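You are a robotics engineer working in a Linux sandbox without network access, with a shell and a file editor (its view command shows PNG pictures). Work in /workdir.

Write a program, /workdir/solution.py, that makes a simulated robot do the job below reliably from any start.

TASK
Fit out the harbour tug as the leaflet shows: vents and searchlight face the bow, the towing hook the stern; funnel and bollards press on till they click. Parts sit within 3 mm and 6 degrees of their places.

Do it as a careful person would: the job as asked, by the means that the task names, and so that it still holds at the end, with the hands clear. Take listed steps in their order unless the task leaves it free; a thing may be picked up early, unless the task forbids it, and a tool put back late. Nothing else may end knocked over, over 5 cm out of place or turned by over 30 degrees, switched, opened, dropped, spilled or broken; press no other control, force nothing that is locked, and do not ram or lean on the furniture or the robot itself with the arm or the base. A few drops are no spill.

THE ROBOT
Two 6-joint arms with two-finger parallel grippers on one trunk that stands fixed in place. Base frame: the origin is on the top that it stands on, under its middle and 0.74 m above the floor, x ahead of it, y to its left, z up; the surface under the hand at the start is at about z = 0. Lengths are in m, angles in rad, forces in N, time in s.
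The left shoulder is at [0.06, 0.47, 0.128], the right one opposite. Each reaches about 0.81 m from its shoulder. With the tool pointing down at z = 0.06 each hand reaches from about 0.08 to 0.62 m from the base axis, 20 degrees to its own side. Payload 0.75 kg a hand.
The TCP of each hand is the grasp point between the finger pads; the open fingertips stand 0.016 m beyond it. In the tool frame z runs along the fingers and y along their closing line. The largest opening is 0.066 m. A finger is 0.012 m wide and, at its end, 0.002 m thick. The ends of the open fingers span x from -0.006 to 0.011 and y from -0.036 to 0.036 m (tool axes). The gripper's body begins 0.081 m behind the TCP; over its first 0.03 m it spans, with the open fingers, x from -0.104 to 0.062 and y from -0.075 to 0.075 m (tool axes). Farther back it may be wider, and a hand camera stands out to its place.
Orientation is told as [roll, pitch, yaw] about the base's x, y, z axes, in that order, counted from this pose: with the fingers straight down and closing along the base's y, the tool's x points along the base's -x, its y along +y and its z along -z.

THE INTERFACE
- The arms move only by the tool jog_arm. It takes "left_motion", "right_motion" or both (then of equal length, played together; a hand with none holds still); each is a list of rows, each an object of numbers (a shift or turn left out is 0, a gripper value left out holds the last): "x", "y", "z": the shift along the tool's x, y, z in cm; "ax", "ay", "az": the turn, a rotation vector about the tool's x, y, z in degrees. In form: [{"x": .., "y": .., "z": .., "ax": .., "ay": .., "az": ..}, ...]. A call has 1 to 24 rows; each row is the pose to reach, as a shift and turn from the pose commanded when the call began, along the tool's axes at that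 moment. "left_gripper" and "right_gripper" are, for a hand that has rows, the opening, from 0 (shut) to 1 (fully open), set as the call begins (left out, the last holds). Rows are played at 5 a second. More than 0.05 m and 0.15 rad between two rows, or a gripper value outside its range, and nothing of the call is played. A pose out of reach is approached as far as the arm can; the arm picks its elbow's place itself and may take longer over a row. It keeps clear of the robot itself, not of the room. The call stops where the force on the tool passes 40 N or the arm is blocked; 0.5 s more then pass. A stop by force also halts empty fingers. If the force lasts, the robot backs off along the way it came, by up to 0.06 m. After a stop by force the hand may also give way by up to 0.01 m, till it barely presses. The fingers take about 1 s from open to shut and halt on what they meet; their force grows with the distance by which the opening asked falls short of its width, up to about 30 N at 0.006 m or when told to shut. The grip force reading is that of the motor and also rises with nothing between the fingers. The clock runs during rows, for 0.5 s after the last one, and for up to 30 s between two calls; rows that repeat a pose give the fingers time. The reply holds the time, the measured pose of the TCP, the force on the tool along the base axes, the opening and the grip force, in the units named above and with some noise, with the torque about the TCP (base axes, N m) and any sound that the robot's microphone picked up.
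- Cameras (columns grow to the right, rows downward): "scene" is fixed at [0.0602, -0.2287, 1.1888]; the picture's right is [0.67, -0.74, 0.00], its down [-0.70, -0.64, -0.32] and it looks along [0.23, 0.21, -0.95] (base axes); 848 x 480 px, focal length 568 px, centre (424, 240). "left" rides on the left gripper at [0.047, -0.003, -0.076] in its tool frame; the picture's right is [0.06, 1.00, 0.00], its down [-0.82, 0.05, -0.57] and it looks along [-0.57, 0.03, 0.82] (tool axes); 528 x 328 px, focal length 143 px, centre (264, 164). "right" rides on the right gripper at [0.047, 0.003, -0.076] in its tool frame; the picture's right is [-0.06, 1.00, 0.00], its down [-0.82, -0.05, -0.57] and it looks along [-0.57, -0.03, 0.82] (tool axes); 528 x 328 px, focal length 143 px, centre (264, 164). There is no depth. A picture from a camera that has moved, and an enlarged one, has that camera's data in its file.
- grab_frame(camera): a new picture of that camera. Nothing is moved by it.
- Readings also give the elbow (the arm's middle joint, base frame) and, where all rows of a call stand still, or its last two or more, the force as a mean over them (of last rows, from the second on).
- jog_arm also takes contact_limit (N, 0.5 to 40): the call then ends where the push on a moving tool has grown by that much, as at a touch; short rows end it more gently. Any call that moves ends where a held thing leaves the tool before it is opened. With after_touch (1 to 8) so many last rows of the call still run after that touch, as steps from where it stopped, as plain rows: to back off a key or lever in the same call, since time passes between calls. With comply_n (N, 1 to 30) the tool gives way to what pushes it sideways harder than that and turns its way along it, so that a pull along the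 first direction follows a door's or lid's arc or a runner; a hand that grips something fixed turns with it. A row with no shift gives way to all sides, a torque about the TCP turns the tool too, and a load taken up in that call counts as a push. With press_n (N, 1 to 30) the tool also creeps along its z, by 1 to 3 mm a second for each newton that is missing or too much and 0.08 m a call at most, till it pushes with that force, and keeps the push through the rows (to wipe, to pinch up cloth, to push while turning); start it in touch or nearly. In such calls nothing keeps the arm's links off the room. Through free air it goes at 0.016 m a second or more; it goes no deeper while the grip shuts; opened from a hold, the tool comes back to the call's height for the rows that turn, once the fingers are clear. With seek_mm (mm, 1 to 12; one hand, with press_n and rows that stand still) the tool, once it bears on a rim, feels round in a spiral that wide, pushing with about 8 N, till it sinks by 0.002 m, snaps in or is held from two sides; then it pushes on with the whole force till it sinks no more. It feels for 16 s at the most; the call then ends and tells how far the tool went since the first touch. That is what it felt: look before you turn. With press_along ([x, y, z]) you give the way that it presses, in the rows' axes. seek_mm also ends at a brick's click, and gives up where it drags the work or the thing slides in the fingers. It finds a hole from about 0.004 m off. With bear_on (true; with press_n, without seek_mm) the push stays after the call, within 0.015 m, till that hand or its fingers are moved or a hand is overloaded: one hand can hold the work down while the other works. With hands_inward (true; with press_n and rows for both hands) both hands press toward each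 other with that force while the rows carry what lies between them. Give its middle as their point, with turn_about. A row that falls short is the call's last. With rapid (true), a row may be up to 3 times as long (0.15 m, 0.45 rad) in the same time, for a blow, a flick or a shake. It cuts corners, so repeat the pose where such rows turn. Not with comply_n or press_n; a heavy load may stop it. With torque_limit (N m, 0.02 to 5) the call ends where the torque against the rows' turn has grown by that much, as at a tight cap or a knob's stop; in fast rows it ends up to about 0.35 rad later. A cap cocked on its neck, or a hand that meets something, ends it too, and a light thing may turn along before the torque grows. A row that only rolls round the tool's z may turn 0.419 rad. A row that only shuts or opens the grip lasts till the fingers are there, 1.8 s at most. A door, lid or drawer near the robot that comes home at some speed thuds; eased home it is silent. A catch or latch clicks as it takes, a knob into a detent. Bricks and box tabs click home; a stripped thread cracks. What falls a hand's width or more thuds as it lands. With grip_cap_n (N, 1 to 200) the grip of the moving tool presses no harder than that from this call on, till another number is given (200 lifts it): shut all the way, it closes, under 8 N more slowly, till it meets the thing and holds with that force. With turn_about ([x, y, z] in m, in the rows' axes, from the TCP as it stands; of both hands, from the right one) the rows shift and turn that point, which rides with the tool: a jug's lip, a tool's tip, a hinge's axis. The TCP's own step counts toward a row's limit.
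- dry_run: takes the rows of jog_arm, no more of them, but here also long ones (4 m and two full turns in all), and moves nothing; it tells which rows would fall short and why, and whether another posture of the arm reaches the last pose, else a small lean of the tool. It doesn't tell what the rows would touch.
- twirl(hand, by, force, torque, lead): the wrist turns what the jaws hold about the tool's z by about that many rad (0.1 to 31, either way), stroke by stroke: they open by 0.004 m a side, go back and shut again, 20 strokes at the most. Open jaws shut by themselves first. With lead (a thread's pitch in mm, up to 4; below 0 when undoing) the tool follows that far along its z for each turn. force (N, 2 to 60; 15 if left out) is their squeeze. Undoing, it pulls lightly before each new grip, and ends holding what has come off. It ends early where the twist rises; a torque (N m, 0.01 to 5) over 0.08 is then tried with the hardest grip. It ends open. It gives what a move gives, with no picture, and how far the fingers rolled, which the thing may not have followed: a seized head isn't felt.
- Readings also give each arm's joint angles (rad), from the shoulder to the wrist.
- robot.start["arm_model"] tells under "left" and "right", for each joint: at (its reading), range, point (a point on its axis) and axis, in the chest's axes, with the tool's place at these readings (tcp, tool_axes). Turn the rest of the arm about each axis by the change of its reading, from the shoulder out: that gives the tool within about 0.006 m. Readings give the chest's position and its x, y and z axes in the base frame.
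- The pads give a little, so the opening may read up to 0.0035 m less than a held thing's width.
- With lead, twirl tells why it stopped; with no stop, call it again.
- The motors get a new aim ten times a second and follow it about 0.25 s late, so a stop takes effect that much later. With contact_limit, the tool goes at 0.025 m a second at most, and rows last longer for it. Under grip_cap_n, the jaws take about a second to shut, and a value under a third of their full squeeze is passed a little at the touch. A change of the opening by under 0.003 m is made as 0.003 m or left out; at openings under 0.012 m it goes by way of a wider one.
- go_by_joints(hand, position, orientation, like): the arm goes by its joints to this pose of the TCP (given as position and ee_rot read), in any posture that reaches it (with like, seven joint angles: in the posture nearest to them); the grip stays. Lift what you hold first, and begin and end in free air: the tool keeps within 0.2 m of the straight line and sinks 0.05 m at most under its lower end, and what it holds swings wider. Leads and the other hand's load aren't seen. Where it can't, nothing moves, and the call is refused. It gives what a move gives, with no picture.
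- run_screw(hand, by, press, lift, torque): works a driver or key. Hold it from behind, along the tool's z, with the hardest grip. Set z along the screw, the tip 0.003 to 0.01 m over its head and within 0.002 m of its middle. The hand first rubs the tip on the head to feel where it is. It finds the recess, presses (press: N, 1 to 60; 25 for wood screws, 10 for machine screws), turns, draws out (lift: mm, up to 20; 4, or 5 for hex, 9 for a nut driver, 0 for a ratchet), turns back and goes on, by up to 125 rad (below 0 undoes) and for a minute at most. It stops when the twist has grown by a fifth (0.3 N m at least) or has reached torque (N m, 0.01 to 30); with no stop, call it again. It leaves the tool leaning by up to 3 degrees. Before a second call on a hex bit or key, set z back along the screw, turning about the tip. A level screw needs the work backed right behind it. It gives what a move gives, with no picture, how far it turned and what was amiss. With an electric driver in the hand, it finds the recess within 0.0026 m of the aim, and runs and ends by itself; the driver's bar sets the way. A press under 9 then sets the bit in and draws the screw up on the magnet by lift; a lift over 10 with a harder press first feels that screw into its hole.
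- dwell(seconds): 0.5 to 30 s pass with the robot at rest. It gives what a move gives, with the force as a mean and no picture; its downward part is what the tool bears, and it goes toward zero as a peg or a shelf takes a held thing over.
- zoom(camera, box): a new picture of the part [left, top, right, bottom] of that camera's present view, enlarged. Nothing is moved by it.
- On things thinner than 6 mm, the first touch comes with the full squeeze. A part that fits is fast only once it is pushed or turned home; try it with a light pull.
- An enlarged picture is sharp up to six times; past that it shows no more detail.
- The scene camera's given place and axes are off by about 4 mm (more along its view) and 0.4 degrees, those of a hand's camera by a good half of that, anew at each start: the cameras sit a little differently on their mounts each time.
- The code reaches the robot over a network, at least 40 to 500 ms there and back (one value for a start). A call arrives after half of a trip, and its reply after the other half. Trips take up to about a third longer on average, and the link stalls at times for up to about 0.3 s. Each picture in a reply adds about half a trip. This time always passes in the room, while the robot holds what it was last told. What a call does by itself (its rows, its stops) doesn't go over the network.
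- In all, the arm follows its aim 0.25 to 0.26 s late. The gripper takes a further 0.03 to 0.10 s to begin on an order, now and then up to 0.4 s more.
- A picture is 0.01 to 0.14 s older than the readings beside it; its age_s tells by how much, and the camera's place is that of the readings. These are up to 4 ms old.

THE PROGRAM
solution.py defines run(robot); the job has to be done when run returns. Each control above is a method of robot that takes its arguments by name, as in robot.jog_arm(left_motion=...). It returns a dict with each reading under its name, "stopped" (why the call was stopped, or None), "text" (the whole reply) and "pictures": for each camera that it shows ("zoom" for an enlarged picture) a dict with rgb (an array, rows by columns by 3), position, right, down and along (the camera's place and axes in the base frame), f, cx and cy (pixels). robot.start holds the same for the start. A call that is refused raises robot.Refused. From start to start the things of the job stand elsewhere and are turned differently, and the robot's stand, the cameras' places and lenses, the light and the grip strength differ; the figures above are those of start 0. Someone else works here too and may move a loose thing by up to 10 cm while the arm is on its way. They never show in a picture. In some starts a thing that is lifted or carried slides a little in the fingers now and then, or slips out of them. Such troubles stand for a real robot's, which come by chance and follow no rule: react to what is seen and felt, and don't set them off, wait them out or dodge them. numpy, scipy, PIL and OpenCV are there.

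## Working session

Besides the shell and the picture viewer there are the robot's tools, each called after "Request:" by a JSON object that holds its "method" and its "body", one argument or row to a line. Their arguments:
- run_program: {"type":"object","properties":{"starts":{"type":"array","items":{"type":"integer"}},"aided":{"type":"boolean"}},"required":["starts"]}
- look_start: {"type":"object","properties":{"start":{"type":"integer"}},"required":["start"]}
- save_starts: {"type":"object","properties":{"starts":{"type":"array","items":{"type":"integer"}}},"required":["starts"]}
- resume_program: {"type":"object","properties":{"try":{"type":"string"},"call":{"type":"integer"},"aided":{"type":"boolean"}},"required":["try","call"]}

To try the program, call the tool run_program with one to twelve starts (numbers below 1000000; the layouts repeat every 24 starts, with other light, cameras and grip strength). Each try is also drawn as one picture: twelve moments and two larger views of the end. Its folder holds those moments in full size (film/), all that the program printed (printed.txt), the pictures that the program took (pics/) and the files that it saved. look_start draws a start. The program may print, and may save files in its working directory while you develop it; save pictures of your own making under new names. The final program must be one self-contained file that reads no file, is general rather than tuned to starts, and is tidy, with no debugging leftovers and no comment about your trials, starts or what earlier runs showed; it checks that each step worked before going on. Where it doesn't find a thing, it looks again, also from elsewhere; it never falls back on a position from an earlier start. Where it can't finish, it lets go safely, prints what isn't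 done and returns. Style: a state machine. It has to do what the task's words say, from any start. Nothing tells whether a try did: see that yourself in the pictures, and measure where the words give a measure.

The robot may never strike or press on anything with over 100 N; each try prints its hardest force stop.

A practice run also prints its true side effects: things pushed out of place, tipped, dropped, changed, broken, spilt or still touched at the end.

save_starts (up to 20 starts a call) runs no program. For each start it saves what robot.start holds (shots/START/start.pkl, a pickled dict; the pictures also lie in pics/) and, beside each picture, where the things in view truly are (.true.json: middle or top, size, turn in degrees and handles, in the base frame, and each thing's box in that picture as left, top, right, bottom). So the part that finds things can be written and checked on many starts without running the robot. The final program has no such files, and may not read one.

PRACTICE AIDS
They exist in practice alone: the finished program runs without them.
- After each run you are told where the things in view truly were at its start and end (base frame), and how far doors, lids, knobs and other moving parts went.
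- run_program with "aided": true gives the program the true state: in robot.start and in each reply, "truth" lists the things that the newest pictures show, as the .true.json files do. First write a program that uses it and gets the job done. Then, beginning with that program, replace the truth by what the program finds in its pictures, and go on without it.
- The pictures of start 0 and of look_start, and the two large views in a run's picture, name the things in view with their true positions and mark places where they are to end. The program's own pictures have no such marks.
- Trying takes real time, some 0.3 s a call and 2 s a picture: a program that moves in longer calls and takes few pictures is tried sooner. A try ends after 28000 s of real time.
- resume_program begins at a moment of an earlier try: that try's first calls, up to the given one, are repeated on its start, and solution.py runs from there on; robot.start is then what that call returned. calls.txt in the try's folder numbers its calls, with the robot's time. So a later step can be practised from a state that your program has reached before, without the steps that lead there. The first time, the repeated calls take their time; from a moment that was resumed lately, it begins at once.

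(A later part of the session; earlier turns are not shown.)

Request:
{"method": "run_program", "body": {
  "starts": [2064,2065,2066,2067,2068,2069,2070,2071,2072,2073,2074,2075]
}}

```text
start 2064: the program ran to its end; ended at 989 s after 756 calls; force stops 0; side effects: none; picture: runs/053_start2064/film.png
truly, at the start (base frame, m): ballast weight middle [0.018, 0.192, 0.011], turned -165.0 degrees; drive motor middle [0.306, 0.299, 0.014], turned -124.0 degrees; battery pack middle [0.329, -0.242, 0.013], turned 24.0 degrees; radio receiver middle [0.201, 0.097, 0.011], turned -62.0 degrees; engine casing middle [0.361, 0.419, 0.023], turned 109.0 degrees; cowl vent middle [0.075, 0.16, 0.021], turned -115.0 degrees; cowl vent middle [0.468, 0.276, 0.021], turned -164.0 degrees; deckhouse middle [0.553, -0.135, 0.025], turned -80.0 degrees; wheelhouse middle [0.54, -0.328, 0.02], turned -83.0 degrees; wheelhouse roof middle [0.331, -0.337, 0.01], turned 64.0 degrees; tug searchlight middle [0.018, -0.122, 0.013], turned -95.0 degrees; mast middle [0.463, 0.027, 0.065], turned 172.0 degrees; anchor winch middle [0.205, -0.11, 0.015], turned 132.0 degrees; towing post middle [0.526, 0.216, 0.014], turned -101.0 degrees; lifeboat middle [0.524, 0.418, 0.013], turned -30.0 degrees; funnel middle [0.169, 0.249, 0.016], turned 69.0 degrees
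truly, at the end (base frame, m): ballast weight middle [0.37, 0.088, 0.075], turned 90.0 degrees; drive motor middle [0.37, 0.13, 0.078], turned -90.0 degrees; engine casing middle [0.37, 0.109, 0.087], turned -90.0 degrees; cowl vent middle [0.388, 0.132, 0.121], turned -90.0 degrees; cowl vent middle [0.352, 0.132, 0.121], turned -91.0 degrees; deckhouse middle [0.37, 0.007, 0.089], turned -91.0 degrees; wheelhouse middle [0.37, -0.009, 0.126], turned -91.0 degrees; wheelhouse roof middle [0.37, -0.009, 0.15], turned -91.0 degrees; tug searchlight middle [0.37, -0.01, 0.164], turned -91.0 degrees; mast middle [0.37, -0.06, 0.143], turned -90.0 degrees; anchor winch middle [0.37, -0.105, 0.093], turned -90.0 degrees; towing post middle [0.37, 0.174, 0.092], turned -89.0 degrees; lifeboat middle [0.37, 0.225, 0.091], turned 90.0 degrees; funnel middle [0.37, 0.089, 0.131], turned -158.0 degrees; deck bollard middle [0.41, -0.072, 0.089], turned -164.0 degrees; deck bollard middle [0.407, 0.215, 0.089], turned -165.0 degrees
The tug is fitted out.

start 2065: the program ran to its end; ended at 2275 s after 1349 calls; force stops 2, the hardest at 42 N; side effects: none; picture: runs/053_start2065/film.png
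truly, at the start (base frame, m): ballast weight middle [0.21, 0.341, 0.011], turned 164.0 degrees; drive motor middle [0.057, 0.148, 0.014], turned 134.0 degrees; battery pack middle [0.483, 0.123, 0.013], turned 29.0 degrees; radio receiver middle [0.287, 0.1, 0.011], turned -126.0 degrees; engine casing middle [0.414, 0.354, 0.023], turned 121.0 degrees; cowl vent middle [0.264, 0.341, 0.021], turned -173.0 degrees; cowl vent middle [0.1, 0.348, 0.021], turned 92.0 degrees; deckhouse middle [0.345, -0.264, 0.025], turned -85.0 degrees; wheelhouse middle [0.208, -0.11, 0.02], turned -124.0 degrees; wheelhouse roof middle [0.179, -0.309, 0.01], turned 26.0 degrees; tug searchlight middle [0.22, -0.022, 0.013], turned 93.0 degrees; mast middle [0.552, -0.3, 0.065], turned 1.0 degrees; towing post middle [0.496, -0.016, 0.014], turned -146.0 degrees; lifeboat middle [0.228, 0.248, 0.013], turned 137.0 degrees; funnel middle [0.489, 0.043, 0.016], turned 155.0 degrees; deck bollard middle [0.525, 0.225, 0.008], turned 53.0 degrees
truly, at the end (base frame, m): battery pack middle [0.37, 0.028, 0.077], turned 90.0 degrees; engine casing middle [0.367, 0.109, 0.093], turned -90.0 degrees; cowl vent middle [0.471, 0.016, 0.008], turned 110.0 degrees; cowl vent middle [0.188, 0.101, 0.021], turned 1.0 degrees; deckhouse middle [0.369, 0.007, 0.089], turned -90.0 degrees; wheelhouse middle [0.208, -0.11, 0.02], turned -124.0 degrees; wheelhouse roof middle [0.179, -0.309, 0.01], turned 26.0 degrees; tug searchlight middle [0.22, -0.022, 0.013], turned 93.0 degrees; mast middle [0.552, -0.3, 0.065], turned 1.0 degrees; anchor winch middle [0.37, -0.105, 0.093], turned 90.0 degrees; towing post middle [0.37, 0.174, 0.092], turned -90.0 degrees; lifeboat middle [0.37, 0.225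, 0.091], turned -90.0 degrees; funnel middle [0.491, 0.046, 0.016], turned 65.0 degrees; deck bollard middle [0.41, -0.072, 0.089], turned -175.0 degrees; deck bollard middle [0.333, 0.215, 0.089], turned 24.0 degrees; deck bollard middle [0.407, 0.215, 0.089], turned -4.0 degrees
Not fitted: cowl vent, funnel, wheelhouse, wheelhouse roof, searchlight, mast

start 2066: the program ran to its end; ended at 1002 s after 786 calls; force stops 0; side effects: none; picture: runs/053_start2066/film.png
truly, at the start (base frame, m): ballast weight middle [0.125, -0.012, 0.011], turned 100.0 degrees; drive motor middle [0.274, 0.407, 0.014], turned 7.0 degrees; battery pack middle [0.496, -0.105, 0.013], turned 117.0 degrees; radio receiver middle [0.167, -0.349, 0.011], turned 153.0 degrees; engine casing middle [0.463, 0.346, 0.023], turned -39.0 degrees; cowl vent middle [0.491, 0.14, 0.021], turned -39.0 degrees; cowl vent middle [0.495, 0.21, 0.021], turned 157.0 degrees; deckhouse middle [0.493, 0.005, 0.025], turned -13.0 degrees; wheelhouse middle [0.259, -0.357, 0.02], turned -151.0 degrees; wheelhouse roof middle [0.211, -0.203, 0.01], turned 91.0 degrees; tug searchlight middle [0.203, -0.097, 0.013], turned 109.0 degrees; mast middle [0.448, -0.222, 0.065], turned -137.0 degrees; anchor winch middle [0.094, -0.159, 0.015], turned -4.0 degrees; towing post middle [0.154, 0.321, 0.014], turned 54.0 degrees; lifeboat middle [0.2, -0.045, 0.013], turned -150.0 degrees; funnel middle [0.252, 0.264, 0.016], turned 148.0 degrees
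truly, at the end (base frame, m): ballast weight middle [0.37, 0.088, 0.075], turned 90.0 degrees; drive motor middle [0.37, 0.129, 0.078], turned -90.0 degrees; engine casing middle [0.369, 0.108, 0.087], turned -90.0 degrees; cowl vent middle [0.352, 0.131, 0.121], turned -91.0 degrees; cowl vent middle [0.388, 0.131, 0.121], turned -90.0 degrees; deckhouse middle [0.37, 0.007, 0.089], turned -90.0 degrees; wheelhouse middle [0.37, -0.009, 0.126], turned 90.0 degrees; wheelhouse roof middle [0.37, -0.009, 0.15], turned 90.0 degrees; tug searchlight middle [0.37, -0.009, 0.164], turned -90.0 degrees; mast middle [0.37, -0.06, 0.143], turned -90.0 degrees; anchor winch middle [0.37, -0.105, 0.093], turned -90.0 degrees; towing post middle [0.37, 0.174, 0.092], turned -90.0 degrees; lifeboat middle [0.37, 0.225, 0.091], turned 90.0 degrees; funnel middle [0.369, 0.088, 0.131], turned -142.0 degrees; deck bollard middle [0.333, 0.215, 0.089], turned 19.0 degrees; deck bollard middle [0.33, -0.072, 0.089], turned -30.0 degrees
The tug is fitted out.

start 2067: the program ran to its end; ended at 1119 s after 841 calls; force stops 0; side effects: none; picture: runs/053_start2067/film.png
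truly, at the start (base frame, m): ballast weight middle [0.126, -0.041, 0.011], turned 2.0 degrees; drive motor middle [0.334, 0.391, 0.014], turned -112.0 degrees; battery pack middle [0.254, -0.283, 0.013], turned -47.0 degrees; radio receiver middle [0.207, 0.166, 0.011], turned -1.0 degrees; engine casing middle [0.133, 0.069, 0.023], turned 71.0 degrees; cowl vent middle [0.271, 0.173, 0.021], turned 54.0 degrees; cowl vent middle [0.389, 0.397, 0.021], turned -38.0 degrees; deckhouse middle [0.567, -0.317, 0.025], turned 107.0 degrees; wheelhouse middle [0.124, -0.124, 0.02], turned 12.0 degrees; wheelhouse roof middle [0.254, -0.036, 0.01], turned 88.0 degrees; tug searchlight middle [0.491, -0.191, 0.013], turned -92.0 degrees; mast middle [0.365, -0.206, 0.065], turned -151.0 degrees; anchor winch middle [0.504, -0.14, 0.015], turned 140.0 degrees; towing post middle [0.27, 0.126, 0.014], turned -21.0 degrees; lifeboat middle [0.09, 0.341, 0.013], turned 33.0 degrees; funnel middle [0.477, 0.124, 0.016], turned 153.0 degrees
truly, at the end (base frame, m): ballast weight middle [0.37, 0.088, 0.075], turned -90.0 degrees; radio receiver middle [0.37, -0.014, 0.075], turned 90.0 degrees; engine casing middle [0.37, 0.109, 0.087], turned -91.0 degrees; cowl vent middle [0.352, 0.133, 0.121], turned -91.0 degrees; cowl vent middle [0.388, 0.132, 0.121], turned -91.0 degrees; deckhouse middle [0.37, 0.008, 0.089], turned -90.0 degrees; wheelhouse middle [0.37, -0.009, 0.126], turned 90.0 degrees; wheelhouse roof middle [0.37, -0.009, 0.15], turned 90.0 degrees; tug searchlight middle [0.37, -0.009, 0.164], turned -91.0 degrees; mast middle [0.37, -0.06, 0.143], turned 90.0 degrees; anchor winch middle [0.37, -0.105, 0.093], turned 90.0 degrees; towing post middle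 [0.37, 0.174, 0.092], turned -89.0 degrees; lifeboat middle [0.37, 0.225, 0.091], turned -90.0 degrees; funnel middle [0.37, 0.089, 0.131], turned 116.0 degrees; deck bollard middle [0.407, 0.215, 0.089], turned -169.0 degrees; deck bollard middle [0.333, 0.215, 0.089], turned 153.0 degrees
The tug is fitted out.

start 2068: the program ran to its end; ended at 1210 s after 859 calls; force stops 0; side effects: none; picture: runs/053_start2068/film.png
truly, at the start (base frame, m): ballast weight middle [0.394, 0.202, 0.011], turned 71.0 degrees; drive motor middle [0.277, 0.121, 0.014], turned -36.0 degrees; battery pack middle [0.467, -0.208, 0.013], turned 88.0 degrees; radio receiver middle [0.094, -0.175, 0.011], turned -145.0 degrees; engine casing middle [0.073, 0.104, 0.023], turned 171.0 degrees; cowl vent middle [0.469, 0.05, 0.021], turned 103.0 degrees; cowl vent middle [0.445, 0.191, 0.021], turned 67.0 degrees; deckhouse middle [0.121, -0.029, 0.025], turned -27.0 degrees; wheelhouse roof middle [0.582, -0.312, 0.01], turned 170.0 degrees; tug searchlight middle [0.421, -0.412, 0.013], turned -96.0 degrees; mast middle [0.336, -0.325, 0.065], turned 173.0 degrees; anchor winch middle [0.235, -0.12, 0.015], turned -180.0 degrees; towing post middle [0.193, 0.183, 0.014], turned 68.0 degrees; lifeboat middle [0.272, 0.333, 0.013], turned 82.0 degrees; funnel middle [0.467, 0.263, 0.016], turned 43.0 degrees; deck bollard middle [0.07, 0.224, 0.008], turned 112.0 degrees
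truly, at the end (base frame, m): ballast weight middle [0.37, -0.013, 0.075], turned 90.0 degrees; drive motor middle [0.37, 0.03, 0.078], turned 90.0 degrees; radio receiver middle [0.37, -0.114, 0.075], turned 90.0 degrees; engine casing middle [0.37, 0.009, 0.087], turned -90.0 degrees; cowl vent middle [0.388, 0.032, 0.121], turned -90.0 degrees; cowl vent middle [0.352, 0.032, 0.121], turned -90.0 degrees; deckhouse middle [0.37, -0.092, 0.089], turned -90.0 degrees; wheelhouse middle [0.37, -0.108, 0.126], turned -90.0 degrees; wheelhouse roof middle [0.37, -0.108, 0.15], turned -90.0 degrees; tug searchlight middle [0.37, -0.108, 0.164], turned -91.0 degrees; mast middle [0.37, -0.16, 0.143], turned -90.0 degrees; anchor winch middle [0.37, -0.205, 0.093], turned -90.0 degrees; towing post middle [0.37, 0.074, 0.092], turned -90.0 degrees; lifeboat middle [0.37, 0.125, 0.091], turned 90.0 degrees; funnel middle [0.37, -0.011, 0.131], turned 97.0 degrees; deck bollard middle [0.407, 0.115, 0.089], turned -180.0 degrees
The tug is fitted out.

start 2069: the program ran to its end; ended at 1059 s after 831 calls; force stops 0; side effects: none; picture: runs/053_start2069/film.png
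truly, at the start (base frame, m): ballast weight middle [0.157, -0.073, 0.011], turned -103.0 degrees; drive motor middle [0.35, 0.221, 0.014], turned 114.0 degrees; battery pack middle [0.208, 0.014, 0.013], turned -19.0 degrees; radio receiver middle [0.223, -0.073, 0.011], turned 62.0 degrees; engine casing middle [0.445, 0.07, 0.023], turned -19.0 degrees; cowl vent middle [0.293, 0.262, 0.021], turned -63.0 degrees; cowl vent middle [0.046, 0.12, 0.021], turned -10.0 degrees; deckhouse middle [0.078, -0.279, 0.025], turned 69.0 degrees; wheelhouse middle [0.303, -0.481, 0.02], turned 23.0 degrees; wheelhouse roof middle [0.434, -0.249, 0.01], turned 34.0 degrees; tug searchlight middle [0.091, -0.047, 0.013], turned 166.0 degrees; mast middle [0.268, -0.317, 0.065], turned -152.0 degrees; anchor winch middle [0.241, -0.254, 0.015], turned -22.0 degrees; towing post middle [0.221, -0.125, 0.014], turned -34.0 degrees; lifeboat middle [0.088, 0.187, 0.013], turned -151.0 degrees; funnel middle [0.193, 0.171, 0.016], turned 10.0 degrees
truly, at the end (base frame, m): engine casing middle [0.32, 0.008, 0.087], turned -90.0 degrees; cowl vent middle [0.338, 0.031, 0.121], turned -89.0 degrees; cowl vent middle [0.302, 0.031, 0.121], turned -91.0 degrees; deckhouse middle [0.32, -0.093, 0.089], turned -90.0 degrees; wheelhouse middle [0.32, -0.109, 0.126], turned 90.0 degrees; wheelhouse roof middle [0.32, -0.108, 0.15], turned -90.0 degrees; tug searchlight middle [0.32, -0.108, 0.164], turned -89.0 degrees; mast middle [0.32, -0.16, 0.143], turned -90.0 degrees; anchor winch middle [0.32, -0.205, 0.093], turned -90.0 degrees; towing post middle [0.32, 0.074, 0.092], turned -90.0 degrees; lifeboat middle [0.32, 0.125, 0.091], turned 90.0 degrees; funnel middle [0.32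, -0.012, 0.131], turned -155.0 degrees; deck bollard middle [0.283, 0.115, 0.089], turned 153.0 degrees; deck bollard middle [0.28, -0.172, 0.089], turned 168.0 degrees; deck bollard middle [0.357, 0.115, 0.089], turned 174.0 degrees; deck bollard middle [0.36, -0.172, 0.089], turned -42.0 degrees
The tug is fitted out.

start 2070: the program ran to its end; ended at 1115 s after 823 calls; force stops 0; side effects: none; picture: runs/053_start2070/film.png
truly, at the start (base frame, m): ballast weight middle [0.128, 0.272, 0.011], turned 76.0 degrees; drive motor middle [0.168, -0.005, 0.014], turned 3.0 degrees; battery pack middle [0.443, -0.191, 0.013], turned 131.0 degrees; radio receiver middle [0.249, 0.21, 0.011], turned -141.0 degrees; engine casing middle [0.259, 0.353, 0.023], turned -167.0 degrees; cowl vent middle [0.429, 0.235, 0.021], turned -15.0 degrees; cowl vent middle [0.082, -0.01, 0.021], turned -39.0 degrees; deckhouse middle [0.47, -0.329, 0.025], turned -35.0 degrees; wheelhouse middle [0.436, -0.081, 0.02], turned -172.0 degrees; wheelhouse roof middle [-0.022, -0.203, 0.01], turned -76.0 degrees; tug searchlight middle [0.19, 0.045, 0.013], turned 6.0 degrees; mast middle [0.249, -0.269, 0.065], turned 14.0 degrees; anchor winch middle [0.13, -0.242, 0.015], turned -169.0 degrees; towing post middle [0.238, -0.124, 0.014], turned 102.0 degrees; lifeboat middle [0.179, 0.16, 0.013], turned 139.0 degrees; funnel middle [0.431, 0.125, 0.016], turned 2.0 degrees
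truly, at the end (base frame, m): ballast weight middle [0.32, 0.038, 0.075], turned -90.0 degrees; engine casing middle [0.32, 0.059, 0.087], turned -90.0 degrees; cowl vent middle [0.338, 0.082, 0.121], turned -90.0 degrees; cowl vent middle [0.302, 0.082, 0.121], turned -90.0 degrees; deckhouse middle [0.32, -0.043, 0.089], turned -90.0 degrees; wheelhouse middle [0.32, -0.058, 0.126], turned -90.0 degrees; wheelhouse roof middle [0.32, -0.058, 0.15], turned -90.0 degrees; tug searchlight middle [0.32, -0.059, 0.164], turned -90.0 degrees; mast middle [0.32, -0.11, 0.143], turned -91.0 degrees; anchor winch middle [0.32, -0.155, 0.093], turned 90.0 degrees; towing post middle [0.32, 0.124, 0.092], turned -90.0 degrees; lifeboat middle [0.32, 0.175, 0.091], turned -90.0 degrees; funnel middle [0.32, 0.039, 0.131], turned -145.0 degrees; deck bollard middle [0.357, 0.165, 0.089], turned 171.0 degrees; deck bollard middle [0.28, -0.122, 0.089], turned 3.0 degrees; deck bollard middle [0.36, -0.122, 0.089], turned -177.0 degrees
The tug is fitted out.

start 2071: the program ran to its end; ended at 1114 s after 825 calls; force stops 0; side effects: none; picture: runs/053_start2071/film.png
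truly, at the start (base frame, m): ballast weight middle [0.14, 0.234, 0.011], turned -35.0 degrees; drive motor middle [0.337, 0.423, 0.014], turned 7.0 degrees; battery pack middle [0.12, -0.15, 0.013], turned -154.0 degrees; radio receiver middle [0.088, -0.243, 0.011], turned 82.0 degrees; engine casing middle [0.286, 0.304, 0.023], turned 73.0 degrees; cowl vent middle [0.026, 0.187, 0.021], turned -28.0 degrees; cowl vent middle [0.155, 0.334, 0.021], turned -108.0 degrees; deckhouse middle [0.3, -0.248, 0.025], turned 72.0 degrees; wheelhouse middle [0.164, 0.004, 0.02], turned -56.0 degrees; wheelhouse roof middle [0.412, -0.036, 0.01], turned 115.0 degrees; tug searchlight middle [0.399, -0.243, 0.013], turned 29.0 degrees; mast middle [0.358, 0.039, 0.065], turned 44.0 degrees; anchor winch middle [0.169, -0.225, 0.015], turned 126.0 degrees; towing post middle [0.166, 0.069, 0.014], turned -125.0 degrees; lifeboat middle [0.401, 0.187, 0.013], turned 93.0 degrees; funnel middle [0.214, 0.445, 0.016], turned 0.0 degrees
truly, at the end (base frame, m): drive motor middle [0.27, 0.13, 0.078], turned -90.0 degrees; engine casing middle [0.27, 0.108, 0.087], turned -91.0 degrees; cowl vent middle [0.288, 0.132, 0.121], turned -91.0 degrees; cowl vent middle [0.252, 0.132, 0.121], turned -91.0 degrees; deckhouse middle [0.27, 0.007, 0.089], turned -91.0 degrees; wheelhouse middle [0.27, -0.009, 0.126], turned -91.0 degrees; wheelhouse roof middle [0.27, -0.009, 0.15], turned 89.0 degrees; tug searchlight middle [0.27, -0.009, 0.164], turned -91.0 degrees; mast middle [0.27, -0.06, 0.143], turned -92.0 degrees; anchor winch middle [0.27, -0.105, 0.093], turned -90.0 degrees; towing post middle [0.27, 0.174, 0.092], turned -90.0 degrees; lifeboat middle [0.27, 0.225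, 0.091], turned -90.0 degrees; funnel middle [0.27, 0.088, 0.131], turned -141.0 degrees; deck bollard middle [0.31, -0.072, 0.089], turned 176.0 degrees; deck bollard middle [0.23, -0.072, 0.089], turned -66.0 degrees; deck bollard middle [0.307, 0.215, 0.089], turned 179.0 degrees
The tug is fitted out.

start 2072: the program ran to its end; ended at 1187 s after 781 calls; force stops 0; side effects: none; picture: runs/053_start2072/film.png
truly, at the start (base frame, m): ballast weight middle [0.078, -0.078, 0.011], turned -67.0 degrees; drive motor middle [0.517, 0.038, 0.014], turned 159.0 degrees; battery pack middle [0.26, -0.082, 0.013], turned -123.0 degrees; radio receiver middle [0.239, -0.001, 0.011], turned -52.0 degrees; engine casing middle [0.395, 0.362, 0.023], turned -102.0 degrees; cowl vent middle [0.224, 0.292, 0.021], turned -137.0 degrees; cowl vent middle [0.477, 0.158, 0.021], turned 157.0 degrees; deckhouse middle [0.49, -0.063, 0.025], turned 17.0 degrees; wheelhouse middle [0.414, -0.364, 0.02], turned 37.0 degrees; wheelhouse roof middle [0.32, -0.336, 0.01], turned 136.0 degrees; tug searchlight middle [0.21, -0.194, 0.013], turned -75.0 degrees; mast middle [0.454, -0.223, 0.065], turned 89.0 degrees; anchor winch middle [0.145, -0.266, 0.015], turned -90.0 degrees; towing post middle [0.145, 0.146, 0.014], turned 61.0 degrees; lifeboat middle [0.481, 0.299, 0.013], turned -106.0 degrees; funnel middle [0.254, 0.166, 0.016], turned 2.0 degrees
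truly, at the end (base frame, m): engine casing middle [0.37, 0.058, 0.087], turned -90.0 degrees; cowl vent middle [0.388, 0.082, 0.121], turned -90.0 degrees; cowl vent middle [0.352, 0.082, 0.121], turned -90.0 degrees; deckhouse middle [0.369, -0.043, 0.089], turned -90.0 degrees; wheelhouse middle [0.37, -0.059, 0.126], turned 90.0 degrees; wheelhouse roof middle [0.37, -0.058, 0.15], turned -90.0 degrees; tug searchlight middle [0.37, -0.059, 0.164], turned -90.0 degrees; mast middle [0.37, -0.11, 0.143], turned 89.0 degrees; anchor winch middle [0.37, -0.155, 0.093], turned 90.0 degrees; towing post middle [0.37, 0.124, 0.092], turned -90.0 degrees; lifeboat middle [0.37, 0.175, 0.091], turned 90.0 degrees; funnel middle [0.37, 0.038, 0.131], turned -140.0 degrees; deck bollard middle [0.407, 0.165, 0.089], turned -155.0 degrees; deck bollard middle [0.41, -0.122, 0.089], turned -170.0 degrees; deck bollard middle [0.33, -0.122, 0.089], turned 160.0 degrees; deck bollard middle [0.333, 0.165, 0.089], turned 172.0 degrees
The tug is fitted out.

start 2073: the program ran to its end; ended at 1345 s after 918 calls; force stops 0; side effects: none; picture: runs/053_start2073/film.png
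truly, at the start (base frame, m): ballast weight middle [0.233, -0.092, 0.011], turned -155.0 degrees; drive motor middle [0.397, 0.235, 0.014], turned -105.0 degrees; battery pack middle [0.189, 0.028, 0.013], turned 9.0 degrees; radio receiver middle [0.122, -0.064, 0.011], turned -125.0 degrees; engine casing middle [0.369, 0.398, 0.023], turned -41.0 degrees; cowl vent middle [0.498, 0.075, 0.021], turned 110.0 degrees; cowl vent middle [0.185, 0.128, 0.021], turned 65.0 degrees; deckhouse middle [0.425, -0.357, 0.025], turned -4.0 degrees; wheelhouse middle [0.265, 0.132, 0.02], turned -19.0 degrees; wheelhouse roof middle [0.069, -0.236, 0.01], turned 145.0 degrees; tug searchlight middle [0.324, -0.34, 0.013], turned -78.0 degrees; mast middle [0.439, -0.288, 0.065], turned -69.0 degrees; anchor winch middle [0.236, -0.252, 0.015], turned 91.0 degrees; towing post middle [0.485, -0.103, 0.014], turned 162.0 degrees; lifeboat middle [0.269, 0.322, 0.013], turned 7.0 degrees; funnel middle [0.223, 0.395, 0.016], turned 127.0 degrees
truly, at the end (base frame, m): ballast weight middle [0.37, 0.038, 0.075], turned -90.0 degrees; drive motor middle [0.37, 0.079, 0.078], turned 90.0 degrees; radio receiver middle [0.37, -0.063, 0.075], turned -91.0 degrees; engine casing middle [0.369, 0.059, 0.087], turned -90.0 degrees; cowl vent middle [0.388, 0.082, 0.121], turned -90.0 degrees; cowl vent middle [0.351, 0.082, 0.121], turned -91.0 degrees; deckhouse middle [0.369, -0.042, 0.089], turned -90.0 degrees; wheelhouse middle [0.369, -0.058, 0.126], turned -90.0 degrees; wheelhouse roof middle [0.369, -0.058, 0.15], turned 90.0 degrees; tug searchlight middle [0.37, -0.058, 0.164], turned -90.0 degrees; mast middle [0.37, -0.11, 0.143], turned 90.0 degrees; anchor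 winch middle [0.37, -0.155, 0.093], turned -90.0 degrees; towing post middle [0.37, 0.124, 0.092], turned -91.0 degrees; lifeboat middle [0.37, 0.175, 0.091], turned 90.0 degrees; funnel middle [0.369, 0.039, 0.131], turned -164.0 degrees; deck bollard middle [0.41, -0.122, 0.089], turned 177.0 degrees
The tug is fitted out.

start 2074: the program ran to its end; ended at 1530 s after 1032 calls; force stops 0; side effects: none; picture: runs/053_start2074/film.png
truly, at the start (base frame, m): ballast weight middle [0.122, 0.011, 0.011], turned 130.0 degrees; drive motor middle [0.206, 0.201, 0.014], turned -110.0 degrees; battery pack middle [0.093, -0.172, 0.013], turned 50.0 degrees; radio receiver middle [0.16, -0.061, 0.011], turned -42.0 degrees; engine casing middle [0.313, 0.321, 0.023], turned -89.0 degrees; cowl vent middle [0.105, 0.18, 0.021], turned -71.0 degrees; cowl vent middle [0.213, 0.265, 0.021], turned 139.0 degrees; deckhouse middle [0.214, -0.239, 0.025], turned -124.0 degrees; wheelhouse middle [0.421, -0.064, 0.02], turned 150.0 degrees; wheelhouse roof middle [0.536, -0.248, 0.01], turned 172.0 degrees; tug searchlight middle [0.168, -0.118, 0.013], turned 102.0 degrees; mast middle [0.42, 0.024, 0.065], turned -14.0 degrees; anchor winch middle [0.026, -0.119, 0.015], turned -161.0 degrees; towing post middle [0.377, 0.132, 0.014], turned -53.0 degrees; lifeboat middle [-0.007, 0.177, 0.013], turned -156.0 degrees; funnel middle [0.367, 0.056, 0.016], turned -90.0 degrees
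truly, at the end (base frame, m): battery pack middle [0.27, -0.021, 0.077], turned 89.0 degrees; engine casing middle [0.27, 0.059, 0.087], turned -90.0 degrees; cowl vent middle [0.288, 0.082, 0.121], turned -90.0 degrees; cowl vent middle [0.252, 0.082, 0.121], turned -90.0 degrees; deckhouse middle [0.27, -0.043, 0.089], turned -90.0 degrees; wheelhouse middle [0.27, -0.058, 0.126], turned -90.0 degrees; wheelhouse roof middle [0.27, -0.058, 0.15], turned -90.0 degrees; tug searchlight middle [0.27, -0.059, 0.164], turned -90.0 degrees; mast middle [0.27, -0.11, 0.143], turned -90.0 degrees; anchor winch middle [0.27, -0.155, 0.093], turned 90.0 degrees; towing post middle [0.27, 0.124, 0.092], turned -90.0 degrees; lifeboat middle [0.27, 0.175, 0.091], turned 90.0 degrees; funnel middle [0.27, 0.039, 0.131], turned -100.0 degrees; deck bollard middle [0.233, 0.165, 0.089], turned -23.0 degrees; deck bollard middle [0.307, 0.165, 0.089], turned 171.0 degrees; deck bollard middle [0.31, -0.122, 0.089], turned -97.0 degrees
The tug is fitted out.

start 2075: the program ran to its end; ended at 1304 s after 919 calls; force stops 0; side effects: none; picture: runs/053_start2075/film.png
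truly, at the start (base frame, m): ballast weight middle [0.226, 0.144, 0.011], turned -83.0 degrees; drive motor middle [0.439, 0.121, 0.014], turned -177.0 degrees; battery pack middle [0.053, -0.095, 0.013], turned -173.0 degrees; radio receiver middle [0.252, -0.448, 0.011], turned -39.0 degrees; engine casing middle [0.204, 0.275, 0.023], turned 63.0 degrees; cowl vent middle [0.207, -0.143, 0.021], turned -63.0 degrees; cowl vent middle [0.201, 0.03, 0.021], turned -102.0 degrees; deckhouse middle [0.369, -0.358, 0.025], turned 168.0 degrees; wheelhouse middle [0.142, -0.302, 0.02], turned -101.0 degrees; wheelhouse roof middle [-0.051, -0.285, 0.01], turned -112.0 degrees; tug searchlight middle [0.232, -0.015, 0.013], turned -134.0 degrees; mast middle [0.44, -0.249, 0.065], turned -149.0 degrees; anchor winch middle [0.195, -0.201, 0.015], turned 111.0 degrees; towing post middle [0.153, -0.03, 0.014], turned -40.0 degrees; lifeboat middle [0.426, -0.001, 0.013], turned 0.0 degrees; funnel middle [0.331, 0.233, 0.016], turned 8.0 degrees
truly, at the end (base frame, m): ballast weight middle [0.32, -0.062, 0.075], turned -89.0 degrees; engine casing middle [0.319, -0.041, 0.087], turned -90.0 degrees; cowl vent middle [0.302, -0.018, 0.121], turned -90.0 degrees; cowl vent middle [0.337, -0.018, 0.121], turned -91.0 degrees; deckhouse middle [0.32, -0.142, 0.089], turned -90.0 degrees; wheelhouse middle [0.32, -0.158, 0.126], turned -90.0 degrees; wheelhouse roof middle [0.321, -0.158, 0.15], turned -90.0 degrees; tug searchlight middle [0.321, -0.158, 0.164], turned -89.0 degrees; mast middle [0.32, -0.21, 0.143], turned -89.0 degrees; anchor winch middle [0.32, -0.255, 0.093], turned 90.0 degrees; towing post middle [0.32, 0.024, 0.092], turned -90.0 degrees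; lifeboat middle [0.32, 0.075, 0.091], turned -90.0 degrees; funnel middle [0.319, -0.061, 0.131], turned 114.0 degrees; deck bollard middle [0.357, 0.065, 0.089], turned -179.0 degrees; deck bollard middle [0.36, -0.222, 0.089], turned 154.0 degrees; deck bollard middle [0.28, -0.222, 0.089], turned -29.0 degrees
The tug is fitted out.
```

```bash
cd /workdir; ls; ls runs | tail -30; wc -l src/*.py solution.py; cmp solution.py /tmp/solution_053.py && echo same
```

```text
dev
log.txt
m1.png
pics
runs
shots
solution.py
src
start0
t1.png
t2.png
t3.png
t_leaf.png
t_mos.png
051_start3036
051_start3047
051_start3105
051_start3129
051_start3181
051_start3205
052_start2021
052_start2024
052_start3030
052_start3070
052_start3181
052_start3205
052_start3217
052_start3218
052_start3219
052_start3220
052_start3223
052_start3226
053_start2064
053_start2065
053_start2066
053_start2067
053_start2068
053_start2069
053_start2070
053_start2071
053_start2072
053_start2073
053_start2074
053_start2075
   117 src/a_geom.py
   194 src/b_shape.py
   213 src/c_view.py
   219 src/d_things.py
   146 src/d_with_kit.py
   244 src/e_arm.py
   127 src/f_rig.py
   319 src/g_site.py
    77 src/h_moves.py
   369 src/i_find.py
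   501 src/j_plan.py
   249 src/k_hand.py
   443 src/l_job.py
  3218 solution.py
  6436 total
same
```

```bash
cd /workdir; ls runs/053_start2065; cat runs/053_start2065/printed.txt; head -30 runs/053_start2065/calls.txt; ls runs/053_start2065/pics | wc -l
```

```text
calls.txt
film
film.png
pics
printed.txt
solution.py
Not fitted: cowl vent, funnel, wheelhouse, wheelhouse roof, searchlight, mast
1 1.3 s go_by_joints
2 3.1 s go_by_joints
3 5.2 s jog_arm
4 9.4 s jog_arm
5 9.9 s grab_frame
6 10.9 s grab_frame
7 12.0 s zoom
8 12.8 s zoom
9 16.1 s jog_arm
10 16.6 s zoom
11 21.4 s jog_arm
12 21.9 s zoom
13 25.6 s jog_arm
14 26.1 s zoom
15 31.2 s jog_arm
16 31.8 s zoom
17 35.0 s jog_arm
18 35.5 s zoom
19 39.5 s jog_arm
20 40.1 s zoom
21 44.9 s jog_arm
22 45.3 s zoom
23 49.1 s jog_arm
24 49.5 s zoom
25 54.4 s jog_arm
26 54.9 s zoom
27 59.0 s jog_arm
28 59.9 s grab_frame
29 60.7 s zoom
30 62.3 s zoom
776
```

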